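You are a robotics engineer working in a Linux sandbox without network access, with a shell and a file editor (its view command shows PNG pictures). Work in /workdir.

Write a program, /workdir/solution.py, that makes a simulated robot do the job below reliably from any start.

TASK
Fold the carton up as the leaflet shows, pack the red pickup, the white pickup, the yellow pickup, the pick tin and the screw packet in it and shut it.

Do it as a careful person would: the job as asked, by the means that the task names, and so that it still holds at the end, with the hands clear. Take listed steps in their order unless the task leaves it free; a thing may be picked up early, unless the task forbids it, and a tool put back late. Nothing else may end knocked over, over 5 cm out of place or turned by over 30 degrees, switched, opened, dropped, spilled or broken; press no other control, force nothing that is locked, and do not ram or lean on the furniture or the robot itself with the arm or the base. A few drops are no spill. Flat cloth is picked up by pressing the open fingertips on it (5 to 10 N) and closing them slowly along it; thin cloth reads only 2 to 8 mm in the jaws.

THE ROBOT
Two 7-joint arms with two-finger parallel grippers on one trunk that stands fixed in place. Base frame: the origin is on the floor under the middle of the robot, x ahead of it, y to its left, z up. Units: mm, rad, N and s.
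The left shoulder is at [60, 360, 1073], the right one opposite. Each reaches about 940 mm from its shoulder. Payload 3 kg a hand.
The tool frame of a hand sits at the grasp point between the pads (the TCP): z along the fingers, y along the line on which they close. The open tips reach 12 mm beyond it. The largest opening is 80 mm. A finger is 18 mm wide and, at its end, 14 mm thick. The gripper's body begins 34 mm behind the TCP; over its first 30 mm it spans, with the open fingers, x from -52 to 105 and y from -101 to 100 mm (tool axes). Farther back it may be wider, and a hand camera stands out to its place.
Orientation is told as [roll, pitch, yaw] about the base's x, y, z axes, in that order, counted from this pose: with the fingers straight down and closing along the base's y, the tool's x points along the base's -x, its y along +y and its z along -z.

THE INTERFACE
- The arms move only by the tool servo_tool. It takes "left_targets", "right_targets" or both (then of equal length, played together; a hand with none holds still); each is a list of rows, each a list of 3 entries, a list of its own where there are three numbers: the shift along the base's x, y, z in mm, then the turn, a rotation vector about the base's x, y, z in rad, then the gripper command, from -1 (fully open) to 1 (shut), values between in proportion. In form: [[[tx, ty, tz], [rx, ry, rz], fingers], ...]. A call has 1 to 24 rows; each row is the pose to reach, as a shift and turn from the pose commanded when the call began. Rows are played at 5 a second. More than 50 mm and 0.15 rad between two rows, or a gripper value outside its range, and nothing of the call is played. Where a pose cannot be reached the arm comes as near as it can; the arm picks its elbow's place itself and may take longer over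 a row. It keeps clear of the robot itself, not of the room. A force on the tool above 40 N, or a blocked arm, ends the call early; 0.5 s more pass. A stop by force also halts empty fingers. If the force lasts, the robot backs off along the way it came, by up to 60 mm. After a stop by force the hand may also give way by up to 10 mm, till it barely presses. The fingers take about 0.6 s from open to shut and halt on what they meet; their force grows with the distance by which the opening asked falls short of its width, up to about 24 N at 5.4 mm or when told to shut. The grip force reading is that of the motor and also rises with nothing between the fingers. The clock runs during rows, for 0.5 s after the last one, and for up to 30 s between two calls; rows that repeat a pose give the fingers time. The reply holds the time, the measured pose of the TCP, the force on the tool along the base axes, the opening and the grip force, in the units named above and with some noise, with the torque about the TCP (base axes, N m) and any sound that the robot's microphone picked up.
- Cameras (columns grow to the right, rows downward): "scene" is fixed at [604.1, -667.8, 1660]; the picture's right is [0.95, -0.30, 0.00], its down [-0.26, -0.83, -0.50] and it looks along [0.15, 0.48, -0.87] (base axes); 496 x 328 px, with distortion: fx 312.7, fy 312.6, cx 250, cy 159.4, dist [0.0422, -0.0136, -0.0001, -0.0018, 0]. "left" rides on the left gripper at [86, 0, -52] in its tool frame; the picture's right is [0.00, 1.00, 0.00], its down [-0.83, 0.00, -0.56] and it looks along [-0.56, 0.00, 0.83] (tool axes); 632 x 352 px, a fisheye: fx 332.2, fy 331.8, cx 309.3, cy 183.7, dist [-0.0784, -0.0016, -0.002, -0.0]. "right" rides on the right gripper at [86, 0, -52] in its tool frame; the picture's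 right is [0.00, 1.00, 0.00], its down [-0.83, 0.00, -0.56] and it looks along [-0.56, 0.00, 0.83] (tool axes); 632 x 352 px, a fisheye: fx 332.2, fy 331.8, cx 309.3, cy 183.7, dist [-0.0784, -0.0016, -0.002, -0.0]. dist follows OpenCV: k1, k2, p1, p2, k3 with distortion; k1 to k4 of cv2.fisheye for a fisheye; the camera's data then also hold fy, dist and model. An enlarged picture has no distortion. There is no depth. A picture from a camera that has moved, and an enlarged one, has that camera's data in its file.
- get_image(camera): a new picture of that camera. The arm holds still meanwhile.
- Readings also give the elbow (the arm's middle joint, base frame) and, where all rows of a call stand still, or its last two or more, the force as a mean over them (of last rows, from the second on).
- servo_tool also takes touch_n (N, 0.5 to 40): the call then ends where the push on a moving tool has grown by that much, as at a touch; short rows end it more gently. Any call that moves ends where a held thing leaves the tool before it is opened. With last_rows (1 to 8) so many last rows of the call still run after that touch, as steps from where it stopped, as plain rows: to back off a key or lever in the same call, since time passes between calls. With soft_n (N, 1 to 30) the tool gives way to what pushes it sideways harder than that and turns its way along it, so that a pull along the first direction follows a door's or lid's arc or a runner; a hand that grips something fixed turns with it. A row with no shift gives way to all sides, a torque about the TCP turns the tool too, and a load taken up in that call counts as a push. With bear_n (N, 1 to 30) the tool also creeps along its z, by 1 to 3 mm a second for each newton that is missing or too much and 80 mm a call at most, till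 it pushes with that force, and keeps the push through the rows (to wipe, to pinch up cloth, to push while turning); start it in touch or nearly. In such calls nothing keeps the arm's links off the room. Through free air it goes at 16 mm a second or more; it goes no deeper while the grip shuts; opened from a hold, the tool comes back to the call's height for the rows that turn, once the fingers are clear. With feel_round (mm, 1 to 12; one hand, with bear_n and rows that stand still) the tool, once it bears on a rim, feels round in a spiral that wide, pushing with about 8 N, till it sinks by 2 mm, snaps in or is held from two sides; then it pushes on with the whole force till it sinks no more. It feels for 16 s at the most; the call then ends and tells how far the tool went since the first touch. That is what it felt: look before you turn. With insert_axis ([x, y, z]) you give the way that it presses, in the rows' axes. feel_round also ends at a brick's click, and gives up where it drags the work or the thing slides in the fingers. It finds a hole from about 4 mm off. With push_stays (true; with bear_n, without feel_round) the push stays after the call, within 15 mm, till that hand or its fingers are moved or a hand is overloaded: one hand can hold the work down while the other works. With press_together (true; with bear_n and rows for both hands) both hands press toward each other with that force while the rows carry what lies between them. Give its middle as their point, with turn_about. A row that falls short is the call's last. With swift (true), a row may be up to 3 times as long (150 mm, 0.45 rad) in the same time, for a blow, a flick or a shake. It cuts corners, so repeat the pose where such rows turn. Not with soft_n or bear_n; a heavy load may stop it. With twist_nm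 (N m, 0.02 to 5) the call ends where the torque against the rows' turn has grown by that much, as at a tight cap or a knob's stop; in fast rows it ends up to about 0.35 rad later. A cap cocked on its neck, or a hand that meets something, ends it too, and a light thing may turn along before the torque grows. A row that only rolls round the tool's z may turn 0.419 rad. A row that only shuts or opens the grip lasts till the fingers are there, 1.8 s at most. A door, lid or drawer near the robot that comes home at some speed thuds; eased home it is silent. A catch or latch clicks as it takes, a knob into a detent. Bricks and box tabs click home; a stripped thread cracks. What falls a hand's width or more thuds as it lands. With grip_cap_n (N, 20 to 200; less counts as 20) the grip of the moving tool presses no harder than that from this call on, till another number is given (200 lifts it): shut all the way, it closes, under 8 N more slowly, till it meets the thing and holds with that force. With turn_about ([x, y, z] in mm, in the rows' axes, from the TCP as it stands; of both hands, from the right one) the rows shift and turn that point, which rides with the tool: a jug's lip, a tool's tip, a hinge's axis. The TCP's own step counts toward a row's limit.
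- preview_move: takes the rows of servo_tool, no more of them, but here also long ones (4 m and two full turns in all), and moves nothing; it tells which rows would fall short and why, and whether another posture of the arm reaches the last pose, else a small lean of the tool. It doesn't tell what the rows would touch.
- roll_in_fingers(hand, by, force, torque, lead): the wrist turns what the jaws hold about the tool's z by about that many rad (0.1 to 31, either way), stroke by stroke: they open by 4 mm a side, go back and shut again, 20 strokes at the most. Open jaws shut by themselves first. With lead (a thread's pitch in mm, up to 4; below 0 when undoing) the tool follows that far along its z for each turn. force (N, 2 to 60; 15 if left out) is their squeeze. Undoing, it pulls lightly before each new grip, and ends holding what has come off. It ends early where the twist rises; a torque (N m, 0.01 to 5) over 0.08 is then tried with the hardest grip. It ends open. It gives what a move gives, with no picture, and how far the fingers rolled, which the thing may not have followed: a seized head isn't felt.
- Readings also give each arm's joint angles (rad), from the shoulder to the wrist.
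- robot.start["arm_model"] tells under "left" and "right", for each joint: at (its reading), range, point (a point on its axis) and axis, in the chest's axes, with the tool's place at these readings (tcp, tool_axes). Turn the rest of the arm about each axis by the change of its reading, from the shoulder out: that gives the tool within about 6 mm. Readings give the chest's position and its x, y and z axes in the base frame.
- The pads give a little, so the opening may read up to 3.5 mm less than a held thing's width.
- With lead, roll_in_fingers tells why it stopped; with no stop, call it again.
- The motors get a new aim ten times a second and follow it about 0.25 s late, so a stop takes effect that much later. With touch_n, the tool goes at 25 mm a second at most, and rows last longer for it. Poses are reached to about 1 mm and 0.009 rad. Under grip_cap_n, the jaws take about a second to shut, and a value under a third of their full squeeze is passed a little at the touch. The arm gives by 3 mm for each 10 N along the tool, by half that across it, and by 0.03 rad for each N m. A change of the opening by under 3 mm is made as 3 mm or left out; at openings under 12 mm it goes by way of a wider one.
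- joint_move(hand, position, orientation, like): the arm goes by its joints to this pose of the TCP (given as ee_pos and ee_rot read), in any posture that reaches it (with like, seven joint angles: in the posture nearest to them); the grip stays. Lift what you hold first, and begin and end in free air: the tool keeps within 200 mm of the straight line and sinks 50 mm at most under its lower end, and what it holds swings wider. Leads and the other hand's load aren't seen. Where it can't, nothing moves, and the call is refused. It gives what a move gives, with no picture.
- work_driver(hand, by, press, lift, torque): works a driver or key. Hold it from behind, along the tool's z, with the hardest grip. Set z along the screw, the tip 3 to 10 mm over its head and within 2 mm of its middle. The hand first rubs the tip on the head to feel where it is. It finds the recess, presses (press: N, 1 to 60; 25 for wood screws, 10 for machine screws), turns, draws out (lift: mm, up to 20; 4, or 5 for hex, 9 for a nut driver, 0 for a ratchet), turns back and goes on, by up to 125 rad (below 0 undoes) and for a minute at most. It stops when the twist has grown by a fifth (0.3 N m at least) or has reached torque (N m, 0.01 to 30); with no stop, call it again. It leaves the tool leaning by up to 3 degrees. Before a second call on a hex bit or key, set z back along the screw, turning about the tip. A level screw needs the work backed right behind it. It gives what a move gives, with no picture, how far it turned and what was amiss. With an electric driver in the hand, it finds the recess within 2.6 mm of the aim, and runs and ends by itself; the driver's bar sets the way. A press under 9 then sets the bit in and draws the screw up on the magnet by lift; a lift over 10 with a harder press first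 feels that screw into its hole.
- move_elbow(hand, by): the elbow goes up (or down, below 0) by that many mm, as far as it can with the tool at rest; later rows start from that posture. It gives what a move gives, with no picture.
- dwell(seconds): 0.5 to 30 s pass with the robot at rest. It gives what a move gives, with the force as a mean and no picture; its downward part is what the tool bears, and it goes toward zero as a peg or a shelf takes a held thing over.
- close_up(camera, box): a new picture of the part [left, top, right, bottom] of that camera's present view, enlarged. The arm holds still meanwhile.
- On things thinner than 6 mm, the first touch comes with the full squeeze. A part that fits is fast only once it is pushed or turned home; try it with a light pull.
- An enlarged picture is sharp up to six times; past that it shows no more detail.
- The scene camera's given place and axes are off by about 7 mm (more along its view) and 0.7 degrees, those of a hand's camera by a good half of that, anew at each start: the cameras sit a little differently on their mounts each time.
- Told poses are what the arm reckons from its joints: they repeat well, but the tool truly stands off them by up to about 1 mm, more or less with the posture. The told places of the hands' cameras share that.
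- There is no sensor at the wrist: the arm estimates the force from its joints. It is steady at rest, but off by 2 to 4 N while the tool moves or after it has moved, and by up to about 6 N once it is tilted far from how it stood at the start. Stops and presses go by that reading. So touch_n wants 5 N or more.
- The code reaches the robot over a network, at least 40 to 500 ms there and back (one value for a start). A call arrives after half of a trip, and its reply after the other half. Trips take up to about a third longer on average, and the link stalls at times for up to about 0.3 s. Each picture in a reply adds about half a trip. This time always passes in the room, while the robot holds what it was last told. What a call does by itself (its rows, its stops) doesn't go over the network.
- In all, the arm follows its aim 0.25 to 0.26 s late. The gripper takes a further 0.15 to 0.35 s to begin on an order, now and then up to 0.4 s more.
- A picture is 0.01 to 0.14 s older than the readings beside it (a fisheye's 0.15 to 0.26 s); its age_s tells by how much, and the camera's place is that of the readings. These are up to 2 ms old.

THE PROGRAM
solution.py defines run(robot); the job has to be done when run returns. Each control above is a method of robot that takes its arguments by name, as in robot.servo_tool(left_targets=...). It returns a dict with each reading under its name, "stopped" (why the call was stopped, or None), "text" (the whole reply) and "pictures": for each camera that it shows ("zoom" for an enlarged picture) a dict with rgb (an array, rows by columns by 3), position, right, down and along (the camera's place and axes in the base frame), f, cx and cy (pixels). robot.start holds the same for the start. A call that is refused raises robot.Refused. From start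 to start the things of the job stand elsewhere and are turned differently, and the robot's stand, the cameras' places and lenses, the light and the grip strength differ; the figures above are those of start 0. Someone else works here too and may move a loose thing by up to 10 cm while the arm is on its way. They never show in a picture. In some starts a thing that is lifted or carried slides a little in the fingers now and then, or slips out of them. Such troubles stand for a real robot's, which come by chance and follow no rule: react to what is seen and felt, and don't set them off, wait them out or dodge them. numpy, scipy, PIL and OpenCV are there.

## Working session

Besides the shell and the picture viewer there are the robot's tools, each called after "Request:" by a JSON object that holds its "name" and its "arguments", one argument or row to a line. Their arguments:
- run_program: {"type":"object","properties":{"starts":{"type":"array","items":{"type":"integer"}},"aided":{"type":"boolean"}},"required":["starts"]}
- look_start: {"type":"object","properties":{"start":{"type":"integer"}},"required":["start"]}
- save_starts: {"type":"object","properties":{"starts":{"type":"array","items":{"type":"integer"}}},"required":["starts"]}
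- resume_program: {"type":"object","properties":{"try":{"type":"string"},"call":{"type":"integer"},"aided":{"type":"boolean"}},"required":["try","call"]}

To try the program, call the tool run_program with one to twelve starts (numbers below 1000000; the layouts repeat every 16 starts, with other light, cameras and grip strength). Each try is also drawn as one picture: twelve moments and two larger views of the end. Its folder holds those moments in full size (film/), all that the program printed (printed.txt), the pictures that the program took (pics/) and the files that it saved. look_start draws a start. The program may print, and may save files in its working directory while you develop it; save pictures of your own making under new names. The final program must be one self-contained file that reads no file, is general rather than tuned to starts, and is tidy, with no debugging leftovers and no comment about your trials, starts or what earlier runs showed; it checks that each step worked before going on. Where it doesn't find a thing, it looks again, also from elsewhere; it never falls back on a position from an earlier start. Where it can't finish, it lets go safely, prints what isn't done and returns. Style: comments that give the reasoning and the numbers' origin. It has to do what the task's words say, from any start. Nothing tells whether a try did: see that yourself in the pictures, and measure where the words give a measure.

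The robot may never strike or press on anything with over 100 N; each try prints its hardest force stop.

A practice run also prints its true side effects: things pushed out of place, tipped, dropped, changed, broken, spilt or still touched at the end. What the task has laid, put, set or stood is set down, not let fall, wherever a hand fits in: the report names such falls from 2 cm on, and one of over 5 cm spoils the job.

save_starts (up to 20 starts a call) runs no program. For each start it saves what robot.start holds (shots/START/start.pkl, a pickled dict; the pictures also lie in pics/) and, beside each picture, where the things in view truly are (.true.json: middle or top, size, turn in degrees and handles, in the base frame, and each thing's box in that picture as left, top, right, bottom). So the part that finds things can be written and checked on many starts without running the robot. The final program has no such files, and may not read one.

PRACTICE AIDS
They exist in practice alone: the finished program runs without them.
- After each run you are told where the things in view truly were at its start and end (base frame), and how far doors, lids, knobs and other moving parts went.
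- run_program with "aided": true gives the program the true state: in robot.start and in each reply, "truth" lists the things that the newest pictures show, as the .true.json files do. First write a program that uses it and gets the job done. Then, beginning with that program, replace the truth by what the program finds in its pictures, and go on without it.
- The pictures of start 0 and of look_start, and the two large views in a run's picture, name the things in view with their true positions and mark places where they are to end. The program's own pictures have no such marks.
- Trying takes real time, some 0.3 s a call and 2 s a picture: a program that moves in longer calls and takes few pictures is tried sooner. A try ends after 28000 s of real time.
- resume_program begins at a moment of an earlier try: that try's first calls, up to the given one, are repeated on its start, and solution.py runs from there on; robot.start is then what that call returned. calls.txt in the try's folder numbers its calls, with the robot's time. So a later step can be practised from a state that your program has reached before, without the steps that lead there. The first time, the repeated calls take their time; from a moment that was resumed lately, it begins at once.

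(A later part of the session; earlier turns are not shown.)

View /workdir/v/a.png

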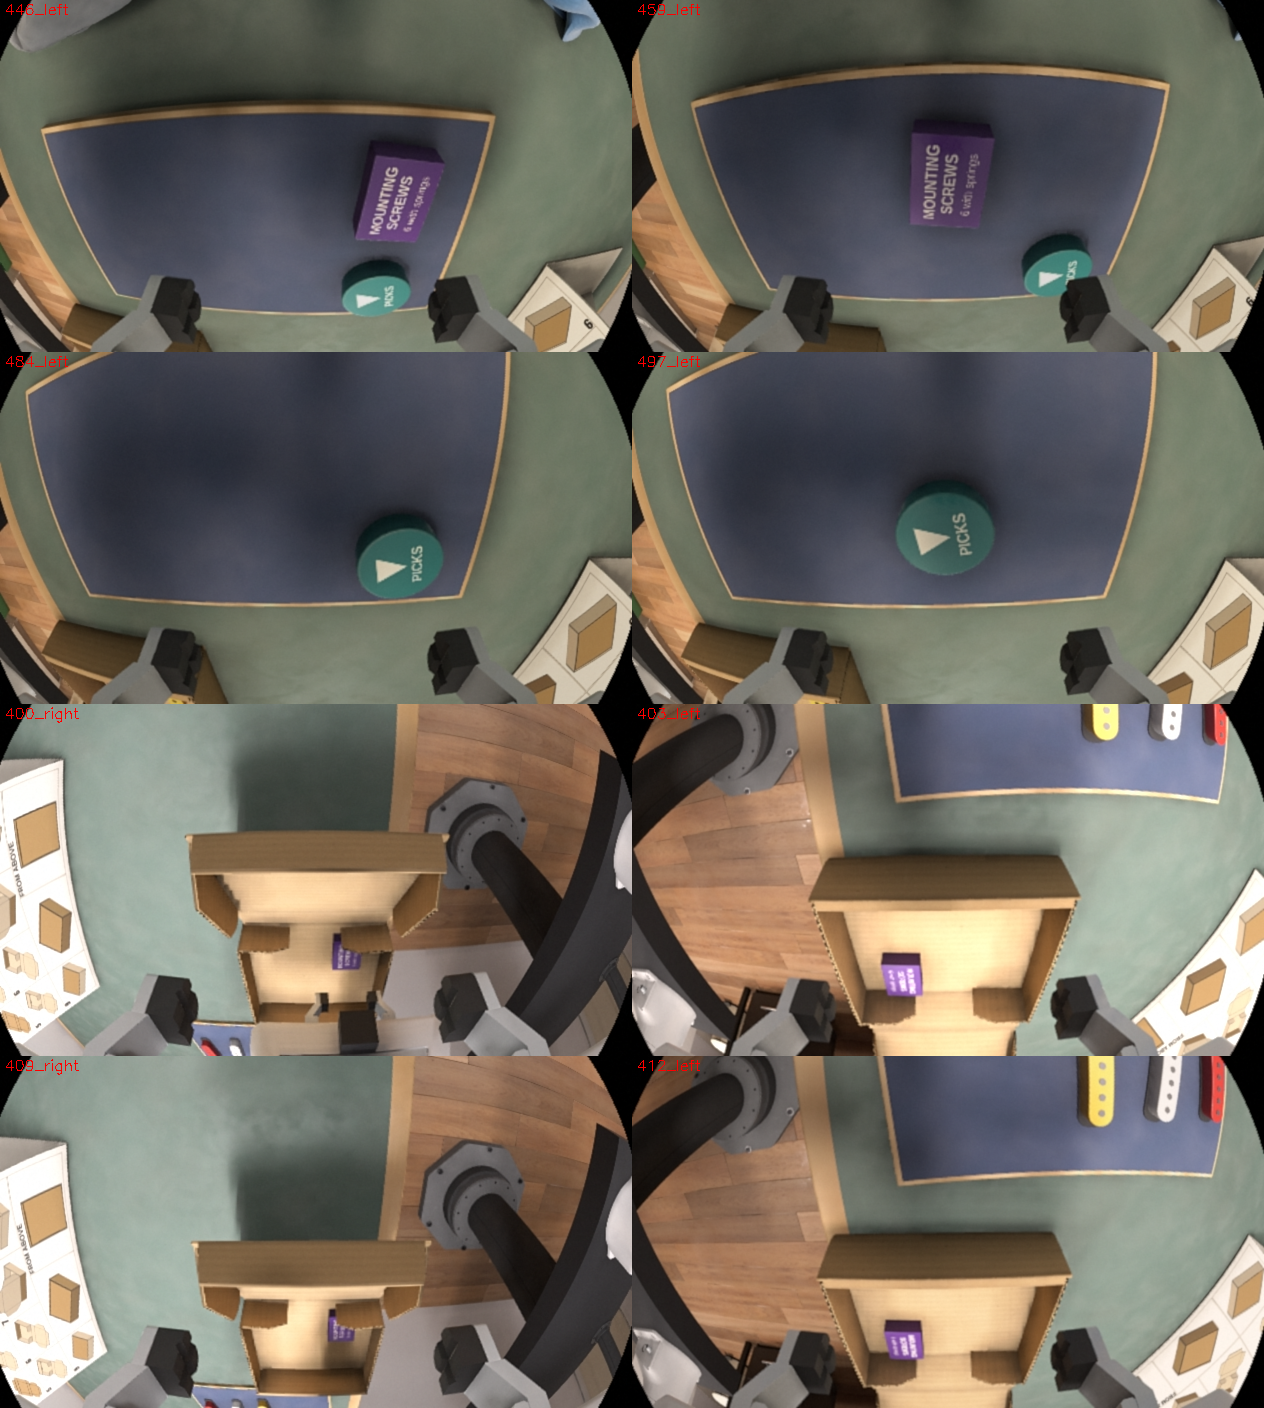

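```bash
cd /workdir; ls; wc -l src/*.py; cat dr; cat mk; cat fin
```

```text
__pycache__
coll.py
dev.py
dr
dry.py
dry2.py
dry_hooks.py
dv.py
ed.py
fin
final_095.py
it.py
itt.py
kin.py
lib0.py
m.py
m2.py
m3.py
m4.py
m5.py
m6.py
m7.py
mk
mk.sh
model.py
mont.py
ob.py
p1.py
p2.py
p3.py
p4.py
p5.py
pics
pk.py
pr.sh
runs
shots
solution.py
src
src_081
src_084
src_090
src_095
start0
t1.py
t2.py
t3.py
t4.py
t5.py
tip.py
v
vis.py
    58 src/a_base.py
   122 src/b_model.py
   246 src/c_vision.py
   190 src/d_hands.py
   261 src/e_setup.py
   294 src/f_tray.py
   200 src/g_lid.py
   313 src/h_pack.py
   129 src/i_shut.py
    39 src/j_job.py
    32 src/x_try.py
   101 src/z_dev.py
  1985 total
#!/bin/bash
# dr Class "stages" "x y yaw room"...
c=$1; st=$2; shift 2; i=0; for a in "$@"; do python dry2.py $c "$st" $a > /tmp/dr$i 2>&1 & i=$((i+1)); done; wait; for k in $(seq 0 $((i-1))); do cat /tmp/dr$k; done
#!/bin/bash
# mk Class "stages"
cd /workdir; cat src/[a-x]_*.py src/z_dev.py > solution.py
cat >> solution.py <<F
def run(robot):
    ${3:-pass}
    j=dev($1)(robot); j.stages("$2")
    pickle.dump(0,open('done.pkl','wb')); print('-'*300)
F
#!/bin/bash
cd /workdir; cat src/[a-j]_*.py | grep -v '^ *self\.report(\|# DEV$' > solution.py
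python - <<'F'
import ast,re
s=open('solution.py').read(); ast.parse(s)
for i,l in enumerate(s.split('\n'),1):
    if len(l)>120: print('long',i,len(l))
for n in set(re.findall(r'^(?:def|class) (\w+)|^    def (\w+)|^([A-Z_]+) =',s,re.M)):
    n=''.join(n)
    if len(re.findall(r'\b'+n+r'\b',s))<2 and n!='run': print('unused',n)
print(s.count('\n'),'lines')
F
```

```bash
cd /workdir; cat src/a_base.py src/d_hands.py
```

```text
"""Folds the roll-end mailer as the leaflet shows, packs five things in it and shuts it.

Units are mm, degrees and N. The carton frame has its origin under the middle of the base, +y toward
the front wall (the one that rolls over), -y toward the lid and z up. The carton is worked with its
front toward the left arm, so "near" is its side at -x and "far" its side at +x.
"""
import contextlib
import math
import re

import cv2
import numpy as np
from scipy.spatial.transform import Rotation

LEFT, RIGHT = 'left', 'right'
EX, EY, UP = np.eye(3)


class Trouble(Exception):
    """A step did not work out; the message says how."""


# ---------------------------------------------------------------- geometry

def vec(*parts):
    return np.array(parts, float)


def unit(v):
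    return v / np.linalg.norm(v, axis=-1, keepdims=True)


def sin(angle):
    return math.sin(math.radians(angle))


def cos(angle):
    return math.cos(math.radians(angle))


def turn(rotation_vector):
    """The rotation matrix of a rotation vector whose length is in degrees."""
    return cv2.Rodrigues(np.radians(rotation_vector))[0]


def between(a, b):
    """The rotation vector (rad, base axes) that takes the axes a to the axes b."""
    return Rotation.from_matrix(b @ a.T).as_rotvec()


def swing(start, toward, angle):
    """The direction `start`, turned by `angle` toward the direction at right angles to it."""
    return start * cos(angle) + toward * sin(angle)


def wrap(angle, period=360):
    return (angle + period / 2) % period - period / 2


# ---------------------------------------------------------------- the hands

TIP = 12.6              # the fingers end this far beyond the TCP
FINGER = 13.6           # a finger's end is this thick ...
HALF_FINGER = 9.0       # ... and twice this wide
OPEN = 80.0
GIVE = 0.6              # mm that the aim has to lie under a surface for each newton of push
SHOULDER = {LEFT: vec(60, 360, 0), RIGHT: vec(60, -360, 0)}
UPRIGHT_REACH = 792     # at table height with the fingers straight down, by the arm's model, with 8 mm to spare
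DOWN_AXES = np.diag([-1.0, 1.0, -1.0])
MID_YAW = {LEFT: -85, RIGHT: 50}        # the middle of what each wrist can turn through over the table


class Blocked(Trouble):
    """A move was ended by too much force, or could not be reached."""


def pointing(yaw, lean_x=0, lean_y=0):
    """Tool axes: fingers down, turned by yaw, with the wrist leaning toward +x and +y.

    At yaw 0 the jaws close along y and the camera is on the -x side; at 90 they close along x, camera at -y.
    """
    return turn(vec(-lean_y, lean_x, 0)) @ turn(UP * yaw) @ DOWN_AXES


def yaw_and_lean(hand, axes):
    """The inverse of pointing(), with the yaw counted within this wrist's range."""
    wrist = -axes[:, 2]
    lean = unit(wrist * (1, 1, 0) + 1e-12) * math.degrees(math.acos(min(wrist[2], 1)))
    upright = turn(vec(lean[1], -lean[0], 0)) @ axes @ DOWN_AXES
    yaw = math.degrees(math.atan2(upright[1, 0], upright[0, 0]))
    return vec(MID_YAW[hand] + wrap(yaw - MID_YAW[hand]), lean[0], lean[1])


def leading(axes, direction, opening=0):
    """The fingertips' corner (or the middle of their edge) that leads in this direction, from the TCP."""
    corners = np.array([axes @ vec(x, y * (opening / 2 + FINGER), TIP)
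                        for x in (-HALF_FINGER, HALF_FINGER) for y in (-1, 1)])
    ahead = corners @ direction
    return corners[ahead > ahead.max() - 0.3].mean(0)


def reach_of(place):
    """How far a place is from the left shoulder, as seen from above."""
    return np.linalg.norm((place - SHOULDER[LEFT])[:2])


def within_reach(place, reach):
    """The place, drawn toward the left shoulder if it is farther from that than `reach`."""
    return place + unit((SHOULDER[LEFT] - place) * (1, 1, 0)) * max(reach_of(place) - reach, 0)


def lean_to_reach(place):
    """The lean toward the left shoulder that gets the fingers down to this place, by the arm's model."""
    lean = np.interp(reach_of(place), (UPRIGHT_REACH, 836, 869, 884), (0, 15, 30, 42))
    return unit((SHOULDER[LEFT] - place)[:2]) * lean


def to(tcp=None, axes=None, opening=None, mm=45, deg=8, wait=0):
    """One leg of a move: its end (None: as before), how far a row may go (5 rows a second), a pause after it."""
    return tcp, axes, opening, mm, deg, wait


class Hands:
    """Moves the hands to absolute poses, and keeps the poses last commanded, from which rows are counted."""

    def __init__(self, robot):
        self.robot = robot
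        self.reading = robot.start
        self.clicks = 0
        self.lost_at = None     # where a held thing last left the fingers
        self.unsure = set()     # a stop makes the pose of that moment the commanded one, and that pose isn't told
        self.tcp, self.axes, self.opening = {}, {}, {}
        for hand in (LEFT, RIGHT):
            self.tcp[hand], self.axes[hand] = self.measured(hand)
            self.opening[hand] = self.width(hand)

    def measured(self, hand):
        return (vec(*self.reading[hand + '_ee_pos']),
                Rotation.from_euler('xyz', self.reading[hand + '_ee_rot']).as_matrix() @ DOWN_AXES)

    def width(self, hand):
        return self.reading[hand + '_grip_width']

    def force(self, hand):
        return vec(*self.reading[hand + '_contact_force'])

    def lag(self, hand):
        """How far the hand is held off its aim; a finer sign of contact than the force estimate."""
        return self.measured(hand)[0] - self.tcp[hand]

    def go(self, hand, *legs, **options):
        return self.together({hand: legs}, **options)

    def rows(self, paths):
        """Cut the legs of the hands' paths, which run side by side, into rows."""
        rows = [{hand: (self.tcp[hand], self.axes[hand], self.opening[hand]) for hand in paths}]
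        for legs in zip(*paths.values()):
            count, pause, spans = 1, 0, {}
            for hand, (tcp, axes, opening, mm, deg, wait) in zip(paths, legs):
                tcp0, axes0, opening0 = rows[-1][hand]
                shift = np.zeros(3) if tcp is None else tcp - tcp0
                twist = np.zeros(3) if axes is None else np.degrees(between(axes0, axes))
                spans[hand] = tcp0, shift, axes0, twist, opening0 if opening is None else opening
                count = max(count, math.ceil(max(np.linalg.norm(shift) / mm, np.linalg.norm(twist) / deg) - 1e-6))
                pause = max(pause, round(wait * 5))
            rows += [{hand: (tcp + shift * share, turn(twist * share) @ axes, opening)
                      for hand, (tcp, shift, axes, twist, opening) in spans.items()}
                     for share in [(k + 1) / count for k in range(count)] + [1] * pause]
        return rows[1:]

    def together(self, paths, **options):
        """Play the paths. Returns True if they were ended by a touch that was asked for."""
        rows = self.rows(paths)
        while rows:
            # A row's turn is a rotation vector from the call's start, so a call must stay well under half a turn.
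            part = [row for row in rows[:24]
                    if all(np.linalg.norm(between(self.axes[h], row[h][1])) < 2.6 for h in paths)]
            targets = {h + '_targets': [[list(row[h][0] - self.tcp[h]), list(between(self.axes[h], row[h][1])),
                                         float(np.clip(1 - row[h][2] / 40, -1, 1))] for row in part] for h in paths}
            try:
                self.reading = self.robot.servo_tool(**targets, **options)
            except self.robot.Refused as refusal:
                raise Blocked(f'a move was refused: {refusal}')
            self.clicks += str(self.reading.get('heard', '')).count('click')
            stop = self.reading['stopped'] or ''
            at = re.search(r'in row (\d+)', stop)
            done = min(int(at.group(1)), len(part)) if at else len(part)
            for hand in paths:
                self.tcp[hand], self.axes[hand], self.opening[hand] = part[done - 1][hand]
            rows = rows[done:]
            if stop:
                self.unsure = {LEFT, RIGHT}
            if 'as was asked' in stop:      # touches are made straight down, and the aim stays on that line
                for hand in paths:
                    self.tcp[hand] = vec(*self.tcp[hand][:2], self.measured(hand)[0][2])
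                return True
            if stop or 'out of reach' in self.reading['text']:
                for hand in (LEFT, RIGHT):
                    if hand in paths or hand in stop:
                        self.tcp[hand], self.axes[hand] = self.measured(hand)
                if 'left the tool' not in stop:
                    raise Blocked(re.split(r' \(the readings|;', stop)[0] or 'a pose was out of reach')
                self.lost_at = self.tcp[LEFT]
                # Card that springs away under a finger is told in the same words as a slip, so go on from here;
                # whoever holds something checks the opening afterward.
                rows = self.rows({h: [to(*(rows or part[-1:])[0][h], mm=3, deg=3)] for h in paths}) + rows[1:]
        return False

    def travel(self, hand, tcp, axes, opening, over):
        """Go to a pose through free air: up to the height `over`, across, and down."""
        start, end = yaw_and_lean(hand, self.axes[hand]), yaw_and_lean(hand, axes)
        first, last = (vec(p[0], p[1], max(p[2], over)) for p in (self.tcp[hand], tcp))
        parts = 1 + int(abs(end[0] - start[0]) // 90)       # so that the wrist turns the way that it can
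        across = [to(first + (last - first) * k / parts, pointing(*(start + (end - start) * k / parts)), opening)
                  for k in range(1, parts + 1)]
        if hand in self.unsure:     # in free air the hand stands within about 1 mm of where it was told to
            self.go(hand, to(first + UP * 10, mm=25, wait=0.2))
            self.unsure.discard(hand)
            measured = self.measured(hand)
            if np.linalg.norm(self.lag(hand)) > 1.8 or np.linalg.norm(between(self.axes[hand], measured[1])) > 0.018:
                self.tcp[hand], self.axes[hand] = measured
        self.go(hand, to(first, mm=25), *across, to(tcp, axes, mm=25))

    def set_elbow(self, hand, swivel):
        """Swing the elbow till the third joint reads about this (rad), with the tool at rest in free air.

        Left to itself the elbow drifts over many moves, till a joint is at its stop or the arm is in the way.
        """
        if abs(self.reading[hand + '_joint angles'][2] - swivel) < 0.15:
            return
        side, (x, y, _) = 1 if hand == RIGHT else -1, self.tcp[hand] - SHOULDER[hand]
        heading, yaw = math.atan2(y, x), math.radians(yaw_and_lean(hand, self.axes[hand])[0])
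        # A posture with the elbow straight up, and how the arm's model has the joints change as it swings.
        like = (vec(side * heading, 0.7, 0, 1.8, 0, 0.7, side * (heading - yaw))
                + swivel * vec(-1.1, 0.3, 1, 0.2, -1.3, 0.2, 0.8))
        try:
            self.reading = self.robot.joint_move(
                hand=hand, position=list(self.tcp[hand]), like=list(like),
                orientation=list(Rotation.from_matrix(self.axes[hand] @ DOWN_AXES).as_euler('xyz')))
        except self.robot.Refused:
            return      # the posture that it has will have to do
        self.tcp[hand], self.axes[hand] = self.measured(hand)

    def relieve(self, hand):
        """The legs that take the push out of a hand gently, so that nothing springs when it leaves."""
        tcp = self.measured(hand)[0]
        return to(tcp, mm=5), to(tcp + UP * 4, mm=5)
```

```bash
cd /workdir; cat src/b_model.py src/c_vision.py
```

```text
# ---------------------------------------------------------------- the carton

CARD = 3.0          # thickness; this and the outlines were measured on enlarged pictures of the blank
HALF = 86.5         # middle of the base to each of its creases
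WALL = 49.5         # a wall, crease to crease
LID = 161.5
FRONT_EAR, BACK_EAR = 84.0, -82.0       # y of the ears' creases
NEAR, FAR = -1, 1


def blank_panels():
    """name -> (parent, a point of its crease, the way out from the crease, outline), as the blank lies flat."""
    def mirrored(*points):
        return list(points) + [(-x, y) for x, y in points[::-1]]

    panels = {
        'base': (None, None, None, mirrored((86.5, -86.5), (86.5, 86.5))),
        'front': ('base', (0, 86.5), (0, 1), mirrored((86.5, 86.5), (86.5, 136))),
        'top': ('front', (0, 136), (0, 1), mirrored((83, 136), (83, 142))),
        'inner': ('top', (0, 142), (0, 1),
                  mirrored((83.5, 142), (81, 189.7), (66, 189.7), (66, 192.8), (30, 192.8), (30, 189.7))),
        'back': ('base', (0, -86.5), (0, -1), mirrored((86.5, -136), (86.5, -86.5))),
        'lid': ('back', (0, -136), (0, -1), mirrored((82, -297.5), (82, -136))),
        'flap': ('lid', (0, -297.5), (0, -1), mirrored((66.2, -339), (76.2, -297.5)))}
    for s in (NEAR, FAR):
        def sided(*points):
            return [(s * x, y) for x, y in points][::s]

        panels['side', s] = ('base', (s * 86.5, 0), (s, 0),
                             sided((86.5, -82), (135.5, -82), (135.5, 84), (86.5, 84)))
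        panels['front ear', s] = (('side', s), (0, 84), (0, 1),
                                  sided((89, 84), (133.5, 84), (133.5, 123), (123.5, 143.3), (89, 143.3)))
        panels['back ear', s] = (('side', s), (0, -82), (0, -1),
                                 sided((89, -139.8), (123.5, -139.8), (133.5, -119.5), (133.5, -82), (89, -82)))
        panels['wing', s] = ('lid', (s * 82, 0), (s, 0),
                             sided((82, -291.5), (122.8, -276), (122.8, -183.5), (103, -152.3), (93, -143),
                                   (82, -140.5)))
    return panels


PANELS = blank_panels()
CREASES = [name for name in PANELS if name != 'base']


def panels_beyond(creases):
    """The numbers of the panels that move with these creases."""
    moved = set(creases)
    for name, (parent, *_) in PANELS.items():
        if parent in moved:
            moved.add(name)
    return [i for i, name in enumerate(PANELS) if name in moved]


def panel_map():
    """Which panel each half millimetre of the flat blank belongs to (-1: none), from (-150, -350) on."""
    labels = np.full((1120, 600), -1, np.int32)
    for i, (*_, outline) in enumerate(PANELS.values()):
        cv2.fillPoly(labels, [np.int32((vec(*outline) + (150, 350)) * 2)], i)
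    return labels


def outline_samples(step=6):
    """Points along all panels' edges: the panel's number, the point, the way out, and what is joined on there."""
    rows = []
    for i, (*_, outline) in enumerate(PANELS.values()):
        for a, b in zip(vec(*outline), np.roll(outline, -1, 0)):
            length = np.linalg.norm(b - a)
            count = int((length - 2) / step)
            dx, dy = (b - a) / length
            rows += [(i, *(a + (b - a) * (k + 1) / (count + 1)), CARD / 2, dy, -dx, 0) for k in range(count)]
    rows = np.array(rows)
    beyond = np.int32((rows[:, 1:3] + 1.2 * rows[:, 4:6] + (150, 350)) * 2)
    return rows[:, 0].astype(int), rows[:, 1:4], rows[:, 4:], PANEL_MAP[beyond[:, 1], beyond[:, 0]]


PANEL_MAP = panel_map()
EDGE_PANEL, EDGE_POINT, EDGE_OUT, EDGE_NEIGHBOUR = outline_samples()


class Carton(dict):
    """Where the carton is ('x', 'y', 'z', 'yaw') and how far each crease is folded."""

    @classmethod
    def flat(cls, x, y, z, yaw):
        return cls(dict.fromkeys(CREASES, 0.0), x=x, y=y, z=z, yaw=yaw)

    def changed(self, changes):
        return Carton({**self, **changes})

    @property
    def axes(self):
        return turn(UP * self['yaw'])

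    def place(self, x, y, z):
        """A point of the carton frame, in the base frame."""
        return vec(self['x'], self['y'], self['z']) + self.axes @ vec(x, y, z)

    def frames(self):
        """For each panel, the rotation and the shift that take its flat points to the base frame."""
        done = {}
        for name, (parent, crease, out, _) in PANELS.items():
            if parent is None:
                done[name] = self.axes, self.place(0, 0, 0)
            else:
                axes, shift = done[parent]
                pivot = vec(*crease, CARD / 2)
                fold = turn(vec(out[1], -out[0], 0) * self[name])
                done[name] = axes @ fold, shift + axes @ (pivot - fold @ pivot)
        return np.array([f[0] for f in done.values()]), np.array([f[1] for f in done.values()])

    def first_hit(self, eye, targets):
        """Which share of the way from the eye to each target is free of card (inf: all of it and beyond)."""
        nearest = np.full(len(targets), np.inf)
        for i, (axes, shift) in enumerate(zip(*self.frames())):
            start, way = (eye - shift) @ axes, (targets - eye) @ axes
            share = (CARD / 2 - start[2]) / np.where(way[:, 2] == 0, 1e-9, way[:, 2])
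            cell = np.clip((start[:2] + share[:, None] * way[:, :2] + (150, 350)) * 2, 0, (599, 1119)).astype(int)
            hit = (PANEL_MAP[cell[:, 1], cell[:, 0]] == i) & (share > 0)
            nearest[hit] = np.minimum(nearest, share)[hit]
        return nearest


# ---------------------------------------------------------------- seeing

# How far a hand's camera may sit off its told place and axes: as stated, with more along its view.
MOUNT = {'right': 4, 'down': 4, 'along': 10, 'pitch': 0.5, 'pan': 0.5, 'roll': 0.5}
CARD_REDNESS = 0.14     # (R-G)/(R+G) of card less that of the green mat, in light and shade alike


def tints(rgb):
    """Red against green and blue against green; as ratios they don't change in shadows."""
    red, green, blue = np.moveaxis(rgb, -1, 0)
    return np.stack([(red - green) / (red + green + 4), (blue - green) / (blue + green + 4)], -1)


def mat_tint(rgb):
    """The commonest greenish tint of a picture of the table: the mat, with this camera's colour cast."""
    smooth = cv2.blur(rgb.astype(np.float32), (7, 7))
    tint = tints(smooth)[smooth.sum(2) > 90]
    tint = tint[(tint[:, 0] < 0) & (tint[:, 1] < 0.04)]
    if len(tint) < 2000:
        raise Trouble('the green mat is not in view')
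    counts, bounds = np.histogram(tint[:, 0], 40, (-0.2, 0))
    return np.median(tint[abs(tint[:, 0] - bounds[counts.argmax()]) < 0.015], 0)


def sample(image, pixels):
    """The image's values at these pixels (any shape by 2), interpolated; 0 outside."""
    pixels = np.clip(pixels, -9, 9999).astype(np.float32)
    grid = pixels.reshape(len(pixels), -1, 2)
    values = cv2.remap(image, grid[..., 0], grid[..., 1], cv2.INTER_LINEAR)
    return values.reshape(pixels.shape[:-1] + image.shape[2:])


class View:
    """A picture of a hand's camera. `mount` is how that camera sits off its told place, in its own axes."""

    def __init__(self, picture, mount, mat):
        self.picture, self.mount = picture, mount
        self.rgb = cv2.GaussianBlur(picture['rgb'].astype(np.float32), (0, 0), 0.7)
        self.tint = (tints(self.rgb) - mat).astype(np.float32)
        self.redness = self.tint[..., 0] / CARD_REDNESS         # 0 on the mat, 1 on card
        self.light = np.log(self.rgb.sum(2) + 30)
        rows, columns = np.indices(self.light.shape)
        inside = np.hypot(columns - picture['cx'], rows - picture['cy']) < 0.9 * picture['f']  # the lens's circle
        inside[:3] = inside[-3:] = inside[:, :3] = inside[:, -3:] = False
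        self.valid = inside.astype(np.float32)

    def camera(self):
        shift, twist = np.split(vec(*(self.mount[name] for name in MOUNT)), 2)
        told = np.array([self.picture[name] for name in ('right', 'down', 'along')]).T
        return self.picture['position'] + told @ shift, told @ turn(twist)

    def project(self, points):
        """The pixels of these points, by the cv2.fisheye model."""
        eye, axes = self.camera()
        local = (points - eye) @ axes
        aside = np.maximum(np.hypot(local[..., 0], local[..., 1]), 1e-9)
        angle = np.minimum(np.arctan2(aside, local[..., 2]), 1.5)
        spread = angle * np.polyval([*self.picture['dist'][::-1], 1], angle ** 2) / aside
        focal = vec(self.picture['f'], self.picture['fy'])
        return local[..., :2] * spread[..., None] * focal + (self.picture['cx'], self.picture['cy'])

    def cardness(self, points):
        """1 where the picture shows card at these points, -1 on the mat, 0 for grey and outside the picture."""
        pixels = self.project(points)
        return np.clip(3 * sample(self.redness, pixels) - 1.5, -1, 1) * sample(self.valid, pixels)

    def shows_mat(self, points):
        """Which points show the bare mat, and which lie in the picture at all."""
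        pixels = self.project(points)
        tint = sample(cv2.blur(self.tint, (3, 3)), pixels)
        return np.linalg.norm(tint, axis=-1) < 0.045, sample(self.valid, pixels) > 0.99


def table_grid(x, y, z, step):
    """Points of a level plane; rows go with y and columns with x."""
    xs, ys = np.meshgrid(np.arange(*x, step), np.arange(*y, step))
    return np.stack([xs, ys, np.full_like(xs, z, float)], -1)


def search_carton(view, carton, yaws, reach):
    """Slide and turn the carton's outline over a top view of the table; the best place and its score (1 at most)."""
    step = 4.0
    origin = carton.place(0, 0, CARD)
    patch = table_grid((-400, 401), (-400, 401), 0, step) + origin
    covered = np.isfinite(carton.first_hit(view.camera()[0], patch.reshape(-1, 3))).reshape(patch.shape[:2])
    rim = (cv2.dilate(covered.astype(np.uint8), np.ones((13, 13))) > 0) & ~covered
    # The rim counts as much as the inside, so that the wooden floor, red like card all over, scores nothing.
    pattern = (covered / covered.sum() - rim / rim.sum()).astype(np.float32) / 2
    span = 400 + step * round(reach / step)
    top = view.cardness(table_grid((-span, span + 1), (-span, span + 1), 0, step) + origin)
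    best = (-1, carton)
    for yaw in yaws:
        turned = cv2.warpAffine(pattern, cv2.getRotationMatrix2D((100, 100), -float(yaw), 1), pattern.shape)
        _, score, _, (column, row) = cv2.minMaxLoc(cv2.matchTemplate(top, turned, cv2.TM_CCORR))
        if score > best[0]:
            best = score, carton.changed({'x': carton['x'] + column * step + 400 - span,
                                          'y': carton['y'] + row * step + 400 - span,
                                          'yaw': wrap(carton['yaw'] + yaw)})
    return best[1], best[0]


class Edges:
    """The edges that the carton should show in a view, and where the picture has them."""

    def __init__(self, view, carton):
        self.view = view
        eye = view.camera()[0]
        axes, shifts = carton.frames()
        unfolded = (EDGE_NEIGHBOUR >= 0) & ((axes[EDGE_PANEL, :, 2] * axes[EDGE_NEIGHBOUR, :, 2]).sum(1) > cos(20))
        axes, shifts = axes[EDGE_PANEL], shifts[EDGE_PANEL]
        middle = np.einsum('nij,nj->ni', axes, EDGE_POINT) + shifts
        out, face, sight = np.einsum('nij,nj->ni', axes, EDGE_OUT), axes[..., 2], unit(eye - middle)
        # Of the two long corners of a cut edge, the outline is the one that lies farther out as seen from here.
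        depth = -np.sign((out * sight).sum(1) * (face * sight).sum(1)) * CARD / 2
        point = middle + face * depth[:, None]
        along = np.cross(face, out)
        aside = unit(np.cross(along, sight))
        aside *= np.sign((aside * (out + face * depth[:, None] * 0.1)).sum(1))[:, None]
        distance = np.linalg.norm(eye - middle, axis=1)
        before, behind = np.split((carton.first_hit(eye, np.vstack([middle, point + 3 * aside])) - 1)
                                  * np.tile(distance, 2), 2)
        pixel = view.project(point)
        tangent = unit(view.project(point + along) - pixel + 1e-9)
        normal = tangent[:, ::-1] * (1, -1)
        normal *= np.sign((normal * (view.project(point + aside) - pixel)).sum(1))[:, None]
        # Keep what isn't hidden and has either the table or clearly more distant card behind it.
        keep = ((before > -5) & (behind > 8) & (sample(view.valid, pixel) > 0.99)
                & (abs((along * sight).sum(1)) < 0.95) & ~unfolded)
        self.panel, self.point = EDGE_PANEL[keep], (EDGE_POINT + UP * depth[:, None])[keep]
        self.pixel, self.normal, self.tangent = pixel[keep], normal[keep], tangent[keep]
        self.outline = np.isinf(behind[keep])

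    def strengths(self, offsets):
        """How much like an edge the picture is at these offsets (pixels) along each normal, about 0 to 1."""
        if not len(self.panel):
            return np.zeros((0, len(offsets)))
        line = self.pixel[:, None] + self.normal[:, None] * offsets[:, None]
        line = line[:, :, None] + self.tangent[:, None, None] * vec(-2, 0, 2)[:, None]
        across = 1.5 * self.normal[:, None, None]

        def drop(image):
            return (sample(image, line - across) - sample(image, line + across)).mean(2)

        # Against the mat the change of tint is sure. Against wood or other card there is only that of shade.
        reddish = np.minimum(*(sample(self.view.redness, line + side).mean(2) for side in (-across, across))) > 0.65
        shade = np.minimum(abs(drop(self.view.light)) * 1.5, 0.6) * reddish
        strength = np.maximum(drop(self.view.redness) * (self.outline[:, None] & ~reddish), shade)
        return strength * (sample(self.view.valid, line).min(2) > 0.99)

    def find(self, reach):
        """Look up to `reach` pixels to both sides for the picture's edge; near ones are preferred."""
        offsets = np.arange(-reach - 1, reach + 1.1, 0.5)
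        strength = self.strengths(offsets)
        peak = np.zeros_like(strength)
        peak[:, 1:-1] = strength[:, 1:-1] * (strength[:, 1:-1] >= np.maximum(strength[:, :-2], strength[:, 2:]))
        at = (peak * np.exp(-0.5 * (offsets / reach) ** 2)).argmax(1)
        height = peak[np.arange(len(at)), at]
        top = np.maximum(strength - 0.6 * height[:, None], 0) * (abs(offsets - offsets[at, None]) <= 2)
        self.offset = (top * offsets).sum(1) / (top.sum(1) + 1e-9)
        on_mat = sample(self.view.redness, (self.pixel + self.normal * (self.offset[:, None] + 3))[:, None])[:, 0] < 0.3
        self.weight = np.clip((height - 0.15) * 2.5, 0, 1) * np.where(on_mat, 1, 0.2)

    def misfit(self, frames):
        """How far (pixels) the edges of a carton with these panel frames lie off the found ones."""
        axes, shifts = frames
        point = np.einsum('nij,nj->ni', axes[self.panel], self.point) + shifts[self.panel]
        return ((self.view.project(point) - self.pixel) * self.normal).sum(1) - self.offset


def fit_carton(views, carton, spreads, mounts=(), reaches=(14, 8, 4, 3), ignore=()):
    """Fit the carton to its edges in the views.

    `spreads` names the values that may change, each with how far off it is likely to be. The camera mounts
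    in `mounts` are fitted too, in place; the panels beyond the creases in `ignore` are left out.
    Returns the carton and the share of its outline that was found.
    """
    carton = Carton(carton)
    free = [(carton, name, carton[name], spread) for name, spread in spreads.items()]
    free += [(mount, name, 0, spread) for mount in mounts for name, spread in MOUNT.items()]
    stiffness = np.array([spread ** -2.0 for *_, spread in free])

    def misfit():
        frames = carton.frames()
        return np.concatenate([e.misfit(frames) for e in edges])

    for reach in reaches:
        edges = [Edges(view, carton) for view in views]
        for e in edges:
            e.find(reach)
        weight = np.concatenate([e.weight * ~np.isin(e.panel, panels_beyond(ignore)) for e in edges])
        now, slopes = misfit(), []
        for owner, name, *_ in free:
            owner[name] += 0.05
            slopes.append((misfit() - now) / 0.05)
            owner[name] -= 0.05
        slopes = np.array(slopes).T
        off_prior = np.array([owner[name] - prior for owner, name, prior, _ in free])
        change = np.zeros(len(free))
        for scale in np.linspace(reach, reach / 5, 6):      # wrong matches lose their weight step by step
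            trust = weight / (1 + ((now + slopes @ change) / scale) ** 2) ** 2
            change = -np.linalg.solve(slopes.T * trust @ slopes + np.diag(stiffness),
                                      slopes.T @ (trust * now) + stiffness * off_prior)
        for (owner, name, *_), step in zip(free, change):
            owner[name] += step
    found = ((abs(misfit()) < 2) & (weight > 0.04))[np.concatenate([e.outline for e in edges])]
    return carton, found.sum() / max(len(found), 30)


def scan_crease(views, carton, crease, angles):
    """The angle, of those given, at which the edges of this crease's panels match the views best."""
    scores = []
    for angle in angles:
        score = 0
        for view in views:
            edges = Edges(view, carton.changed({crease: angle}))
            strength = np.minimum(edges.strengths(vec(-2, -1, 0, 1, 2)).max(1), 0.5)
            score += (strength - 0.12)[np.isin(edges.panel, panels_beyond([crease]))].sum()     # grain: up to 0.12
        scores.append(score)
    return float(angles[int(np.argmax(scores))])


def table_front(views, z):
    """The table's front edge: its x at y = 0 and how far it is turned.

    It is found where the mat begins; the wooden border round the mat is 24 mm wide.
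    """
    grid = table_grid((420, 760), (-640, 60), z, 2.0)
    points = []
    for view in views:
        mat, seen = view.shows_mat(grid)
        mat = cv2.morphologyEx((mat & seen).astype(np.uint8), cv2.MORPH_OPEN, np.ones((5, 3)))
        wood = view.cardness(grid) > 0.5
        for row, column in enumerate(mat.argmax(1)):
            if column > 6 and wood[row, column - 5:column - 2].all():
                points.append(grid[row, column, :2] - (1, 0))
    if len(points) < 60:
        raise Trouble("the table's front edge is not in view")
    x, y = np.array(points).T
    # Where the blank covers the border the mat seems to begin farther out, so take the line that most rows share.
    lines = [(slope, middle) for slope in np.arange(-0.3, 0.3, 0.01) for middle in np.arange(440, 720, 2.0)]
    slope, middle = max(lines, key=lambda k: np.sum(abs(x - k[1] - k[0] * y) < 3) - np.sum(x - k[1] - k[0] * y < -6))
    near = abs(x - middle - slope * y) < 4
    slope, middle = np.polyfit(y[near], x[near], 1)
    return middle - 24, -math.degrees(math.atan(slope))
```

```bash
cd /workdir; cat src/e_setup.py
```

```text
# ---------------------------------------------------------------- the job

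POSE_SPREAD = {'x': 15, 'y': 15, 'yaw': 4}
OVERHANG_AT = 60        # the blank is folded with its middle this far in from the table's front edge


class Bench:
    """What is known of the table and the carton, and the looks and small moves that all steps share."""

    def __init__(self, robot):
        self.robot = robot
        self.hands = Hands(robot)
        self.mount = {hand: dict.fromkeys(MOUNT, 0.0) for hand in (LEFT, RIGHT)}
        self.mat = {}
        self.pressing = {}          # the hands that hold card down, and at which point
        self.loaded = set()         # the hands that carry a thing
        self.carton = None
        self.front = None           # the table's front edge, as a frame with +x across the table
        self.room = None            # in that frame, the y up to which the table is clear beyond the carton

    # -- small moves, given in the carton frame

    def axes(self, yaw, lean_x=0, lean_y=0):
        return self.carton.axes @ pointing(yaw, lean_x, lean_y)

    def height(self, above):
        return self.carton['z'] + above

    def park(self, hand):
        """Out of the other hand's way, and of its camera's."""
        side = 1 if hand == LEFT else -1
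        place = vec(520, 200 if hand == LEFT else -560, 1020)
        self.hands.travel(hand, place, pointing(-90 * side), OPEN, over=self.hands.tcp[hand][2] + 60)

    def press(self, hand, point, axes, opening, force, over=110):
        """Hold the card down with the fingertips."""
        if hand in self.pressing:
            return
        tcp = self.carton.place(*point) - leading(axes, -UP, opening)
        self.hands.travel(hand, tcp + UP * 20, axes, opening, self.height(over))
        # A pressing arm creeps away from its shoulder by a quarter of its give, so aim that much nearer.
        inward = unit((SHOULDER[hand] - tcp) * (1, 1, 0))
        self.hands.go(hand, to(tcp + UP * 5, mm=15), to(tcp + (inward / 4 - UP) * force * GIVE, mm=2))
        if self.hands.lag(hand)[2] < force * GIVE / 3:
            raise Trouble('the holding hand found nothing to press on')
        self.pressing[hand] = point

    def lift_off(self, hand, by=80):
        self.pressing.pop(hand, None)
        self.hands.go(hand, *self.hands.relieve(hand), to(self.hands.measured(hand)[0] + UP * by, mm=30))

    def let_go(self):
        """After trouble: take the pushes out, open what is pinched and draw both hands back along their fingers."""
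        for hand in (RIGHT, LEFT):
            try:
                if hand in self.pressing:
                    self.lift_off(hand)
                    continue
                tcp, axes = self.hands.measured(hand)
                if self.carton and tcp[2] < self.height(200):
                    pinches = self.hands.opening[hand] < self.hands.width(hand) - 1.5
                    self.hands.go(hand, to(tcp, opening=self.hands.width(hand) + 14 * pinches, mm=5, wait=0.6),
                                  to(tcp - axes[:, 2] * 60, mm=12), to(tcp - axes[:, 2] * 60 + UP * 30))
            except Blocked:
                continue

    def achieve(self, what, is_done, act, tries=3):
        """Act till the check passes. After a blocked move the hands are taken off and the step starts afresh."""
        reason = 'it did not stay'
        for attempt in range(tries + 1):
            try:
                if is_done():
                    return
                if attempt < tries:
                    act(attempt)
            except Trouble as trouble:
                print(f'Trouble with {what}: {trouble}.')
                reason = trouble
                self.let_go()
        raise Trouble(f'{what} ({reason})')

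    # -- looks

    def view(self, hand):
        # A picture is up to 0.26 s older than the readings, so the arm has to have stood still before.
        self.hands.go(hand, to(wait=0.2))
        picture = self.robot.get_image(camera=hand)['pictures'][hand]
        if hand not in self.mat:
            self.mat[hand] = mat_tint(picture['rgb'])
        return View(picture, self.mount[hand], self.mat[hand])

    def view_from(self, hand, tcp, axes, over=110):
        self.hands.travel(hand, tcp, axes, 0 if hand in self.loaded else OPEN, self.height(over))
        return self.view(hand)

    def observe(self, hand, point, angles, scans=(), loose=(), over=110):
        """Look at the carton from a pose in its own frame, and bring its place and creases up to date.

        `scans` maps the creases whose angle is in doubt to their possible range; those in `loose` are only refined.
        """
        views = []
        for shift in (vec(0, 0, 0), vec(-30, 0, 60), vec(30, 0, 110)):      # from elsewhere, if it isn't found
            views.append(self.view_from(hand, self.carton.place(*(shift + point)), self.axes(*angles), over))
            carton, share = self.interpret(views, self.carton, dict(scans), loose)
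            if share < 0.6:     # someone may have moved it
                moved, _ = search_carton(views[-1], self.carton, np.arange(-45, 46, 3), 140)
                carton, share = max((carton, share), self.interpret(views, moved, dict(scans), loose),
                                    key=lambda result: result[1])
            if share >= 0.4:
                self.carton = carton
                return views[-1]
        raise Trouble('the carton is not where it was, nor near there')

    @staticmethod
    def interpret(views, expected, scans, loose):
        """The carton's place and the creases' angles mislead each other, so each is tried first in turn."""
        results = []
        for carton in (fit_carton(views, expected, POSE_SPREAD, reaches=(16, 8, 4), ignore=scans)[0], Carton(expected)):
            for crease, (low, high) in scans.items():
                carton[crease] = scan_crease(views, carton, crease, np.arange(low, high + 1, 2.0))
            spreads = {**POSE_SPREAD, **dict.fromkeys([*scans, *loose], 5)}
            results.append(fit_carton(views, carton, spreads, reaches=(8, 4, 3)))
        return max(results, key=lambda result: result[1])

    # -- finding the blank

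    def find_blank(self):
        """Look over the table ahead for the flat blank, at any turn and on any usual table height."""
        for x, y in ((720, -240), (700, 0), (680, -460)):
            self.hands.travel(RIGHT, vec(x, y, 1030), pointing(0, 20), OPEN, over=1030)
            view = self.view(RIGHT)
            found = [search_carton(view, Carton.flat(x, y, z, 0), np.arange(-180, 180, 4), 260)
                     for z in (700, 740, 780)]
            blank, share = fit_carton([view], max(found, key=lambda result: result[1])[0],
                                      {'x': 50, 'y': 50, 'z': 30, 'yaw': 10}, reaches=(20, 14, 8, 4, 3))
            if share > 0.55:
                self.carton = blank
                return view
        raise Trouble('the blank was not found')

    def survey(self):
        """Find the blank, and use its known outline to learn how the right camera really sits."""
        self.park(LEFT)
        views = [self.find_blank()]
        middle = self.carton.place(0, -75, 0)
        for shift, angles in (((-30, -30, 160), (90, -10, -15)), ((-90, 0, 220), (180, -10, 0)),
                              ((-40, 60, 200), (90, 0, 0))):
            views.append(self.view_from(RIGHT, middle + shift, pointing(*angles)))
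        spreads = {'x': 50, 'y': 50, 'yaw': 10}
        self.carton, _ = fit_carton(views, self.carton, {**spreads, 'z': 30}, [self.mount[RIGHT]], (20, 12, 6, 3))
        # Pictures can't tell a lower table from a camera set further back; a touch does.
        tcp = self.carton.place(0, 0, CARD + TIP)
        self.hands.travel(RIGHT, tcp + UP * 25, pointing(90), 0, self.height(110))
        if not self.hands.go(RIGHT, to(tcp + UP * 12, mm=5), to(tcp - UP * 20, mm=1.2), touch_n=6):
            raise Trouble('the table was not felt')
        self.hands.go(RIGHT, to(self.hands.tcp[RIGHT] - UP * 3, mm=1.5, wait=0.4))
        self.carton['z'] = self.hands.measured(RIGHT)[0][2] - TIP - CARD + 0.3 * self.hands.lag(RIGHT)[2]
        self.report('touch', RIGHT, ())
        self.lift_off(RIGHT)
        self.carton, _ = fit_carton(views, self.carton, spreads, [self.mount[RIGHT]], (12, 6, 3, 3))
        if min(fit_carton([view], self.carton, POSE_SPREAD, reaches=(3,))[1] for view in views) < 0.45:
            raise Trouble('the pictures of the blank do not agree')
        x, yaw = table_front(views, self.carton['z'])
        self.front = Carton.flat(x, 0, self.carton['z'], yaw)
        self.room = self.clear_up_to(views)

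    def on_table(self):
        """The carton's distance in from the table's front edge, its place along it and its turn against it."""
        x, y, _ = self.front.axes.T @ (self.carton.place(0, 0, 0) - self.front.place(0, 0, 0))
        return x, y, wrap(self.carton['yaw'] - self.front['yaw'])

    def laid_at(self, x, y, yaw=0):
        """The carton as it would lie at such a place on the table."""
        x, y, _ = self.front.place(x, y, 0)
        return self.carton.changed({'x': x, 'y': y, 'yaw': self.front['yaw'] + yaw})

    def clear_up_to(self, views):
        """How far toward the left the strip of table that the carton needs shows bare mat (or the carton)."""
        step, start = 3.0, self.on_table()[1]
        grid = table_grid((32, 200), (start, start + 420), 0, step) @ self.front.axes.T + self.front.place(0, 0, 0)
        clear = np.zeros(grid.shape[:2], bool)
        for view in views:
            clear |= np.logical_and(*view.shows_mat(grid))
        covered = np.isfinite(self.carton.first_hit(views[-1].camera()[0], grid.reshape(-1, 3))).reshape(clear.shape)
        clear |= cv2.dilate(covered.astype(np.uint8), np.ones((5, 5))) > 0
        taken = cv2.morphologyEx((~clear).astype(np.uint8), cv2.MORPH_OPEN, np.ones((4, 4))).any(1)
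        return start + step * (taken.argmax() if taken.any() else len(taken))

    # -- bringing the blank to the table's edge

    def shove(self, contacts, goal):
        """Push the blank to the goal with the two open fingers on these two points of its edge."""
        a, b = vec(*contacts[0], 0), vec(*contacts[1], 0)
        way = np.cross(UP, unit(b - a))
        opening = np.linalg.norm(b - a) - FINGER
        yaw = wrap(math.degrees(math.atan2(way[1], way[0])) - 45, 180) + 45
        # Leaning the way of the push makes the fingertips' lowest edge lead, which the 3 mm card needs.
        axes = pointing(yaw, *(way[:2] * (18 if way[0] < -0.5 else 6)))

        def pose(carton, back=0):
            turned = carton.axes @ axes
            tip = turned @ vec(HALF_FINGER * np.sign(axes[:, 0] @ way), 0, TIP)
            return carton.place(*((a + b) / 2 - way * back)) - tip, turned

        tcp, turned = pose(self.carton, back=9)
        self.hands.travel(RIGHT, tcp + UP * 25, turned, opening, self.height(90))
        self.hands.go(RIGHT, to(tcp + UP * 5, mm=15), to(tcp, mm=2), to(pose(self.carton)[0], mm=4),
                      to(*pose(goal), mm=8, deg=1.7), to(pose(goal, back=6)[0] + UP * 3, mm=6),
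                      to(pose(goal, back=6)[0] + UP * 60))
        self.carton = goal

    def folding_range(self):
        """Where along the table the blank may lie to be folded."""
        # Its front end must clear what lies beyond it, and the far front ear (128, 130) be in the left hand's reach.
        y_most = min(self.room - 205, -160)
        ahead = self.front['x'] + OVERHANG_AT + 128 - SHOULDER[LEFT][0]
        return min(SHOULDER[LEFT][1] - 130 - math.sqrt(max(835 ** 2 - ahead ** 2, 0)), y_most - 16), y_most

    def next_shove(self):
        """Which edge to push and where to, or None if the blank lies right."""
        x, y, yaw = self.on_table()
        far_side = (135.5, -22), (133.5, -112)
        y_least, y_most = self.folding_range()
        if abs(yaw) > 7 and x > OVERHANG_AT + 15:
            # Pushed about 150 mm off its middle, the blank turns about a point as far off on the other side.
            contacts, pivot = (((122.8, -190), (122.8, -268)), 70) if yaw > 0 else (((135.5, 30), (133.5, 116)), -225)
            if np.linalg.norm((self.carton.place(*contacts[0], 0) - SHOULDER[RIGHT])[:2]) > 800:
                return far_side[::-1], self.laid_at(x - 45 * cos(yaw), y - 45 * sin(yaw), yaw * 0.85)
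            left = yaw - np.clip(yaw, -22, 22)
            return (sorted(contacts, key=lambda p: p[1]),
                    self.laid_at(x - pivot * (sin(yaw) - sin(left)), y + pivot * (cos(yaw) - cos(left)), left))
        if y > y_most:
            return ((45, 192.8), (-45, 192.8)), self.laid_at(x, max(y_most - 12, (y_most + y_least) / 2))
        if y < y_least:
            return ((-45, -339), (45, -339)), self.laid_at(x, min(y_least + 25, (y_most + y_least) / 2))
        if x < OVERHANG_AT - 5 or (abs(yaw) > 2.5 and x < OVERHANG_AT + 3):
            return ((-135.5, -22), (-133.5, -112)), self.laid_at(OVERHANG_AT + 8 + 3 * abs(yaw), y)
        if x > OVERHANG_AT + 3:
            return far_side[::-1], self.laid_at(OVERHANG_AT, y)
        return None

    def lay_blank(self):
        """Lay the blank square to the table, its near edges over the front edge, where a finger gets under them."""
        def lies_right():
            self.observe(RIGHT, (10, -50, 230), (0, 15, 0))
            return self.next_shove() is None

        self.achieve('laying the blank at the edge', lies_right, lambda _: self.shove(*self.next_shove()), tries=10)

    def calibrate_left(self):
        """The blank's place is known by now, so its outline tells how the left camera sits."""
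        self.park(RIGHT)
        views = [self.view_from(LEFT, self.carton.place(*point), self.axes(*angles))
                 for point, angles in (((20, 90, 210), (0, 10, 10)), ((10, 110, 190), (-90, 0, 0)),
                                       ((-20, 110, 210), (-170, -10, 10)))]
        self.carton, share = fit_carton(views, self.carton, {'x': 0.2, 'y': 0.2, 'yaw': 0.05}, [self.mount[LEFT]],
                                        (24, 20, 12, 6, 3, 3))
        if share < 0.5:
            raise Trouble("the left camera's pictures of the blank do not agree")
```

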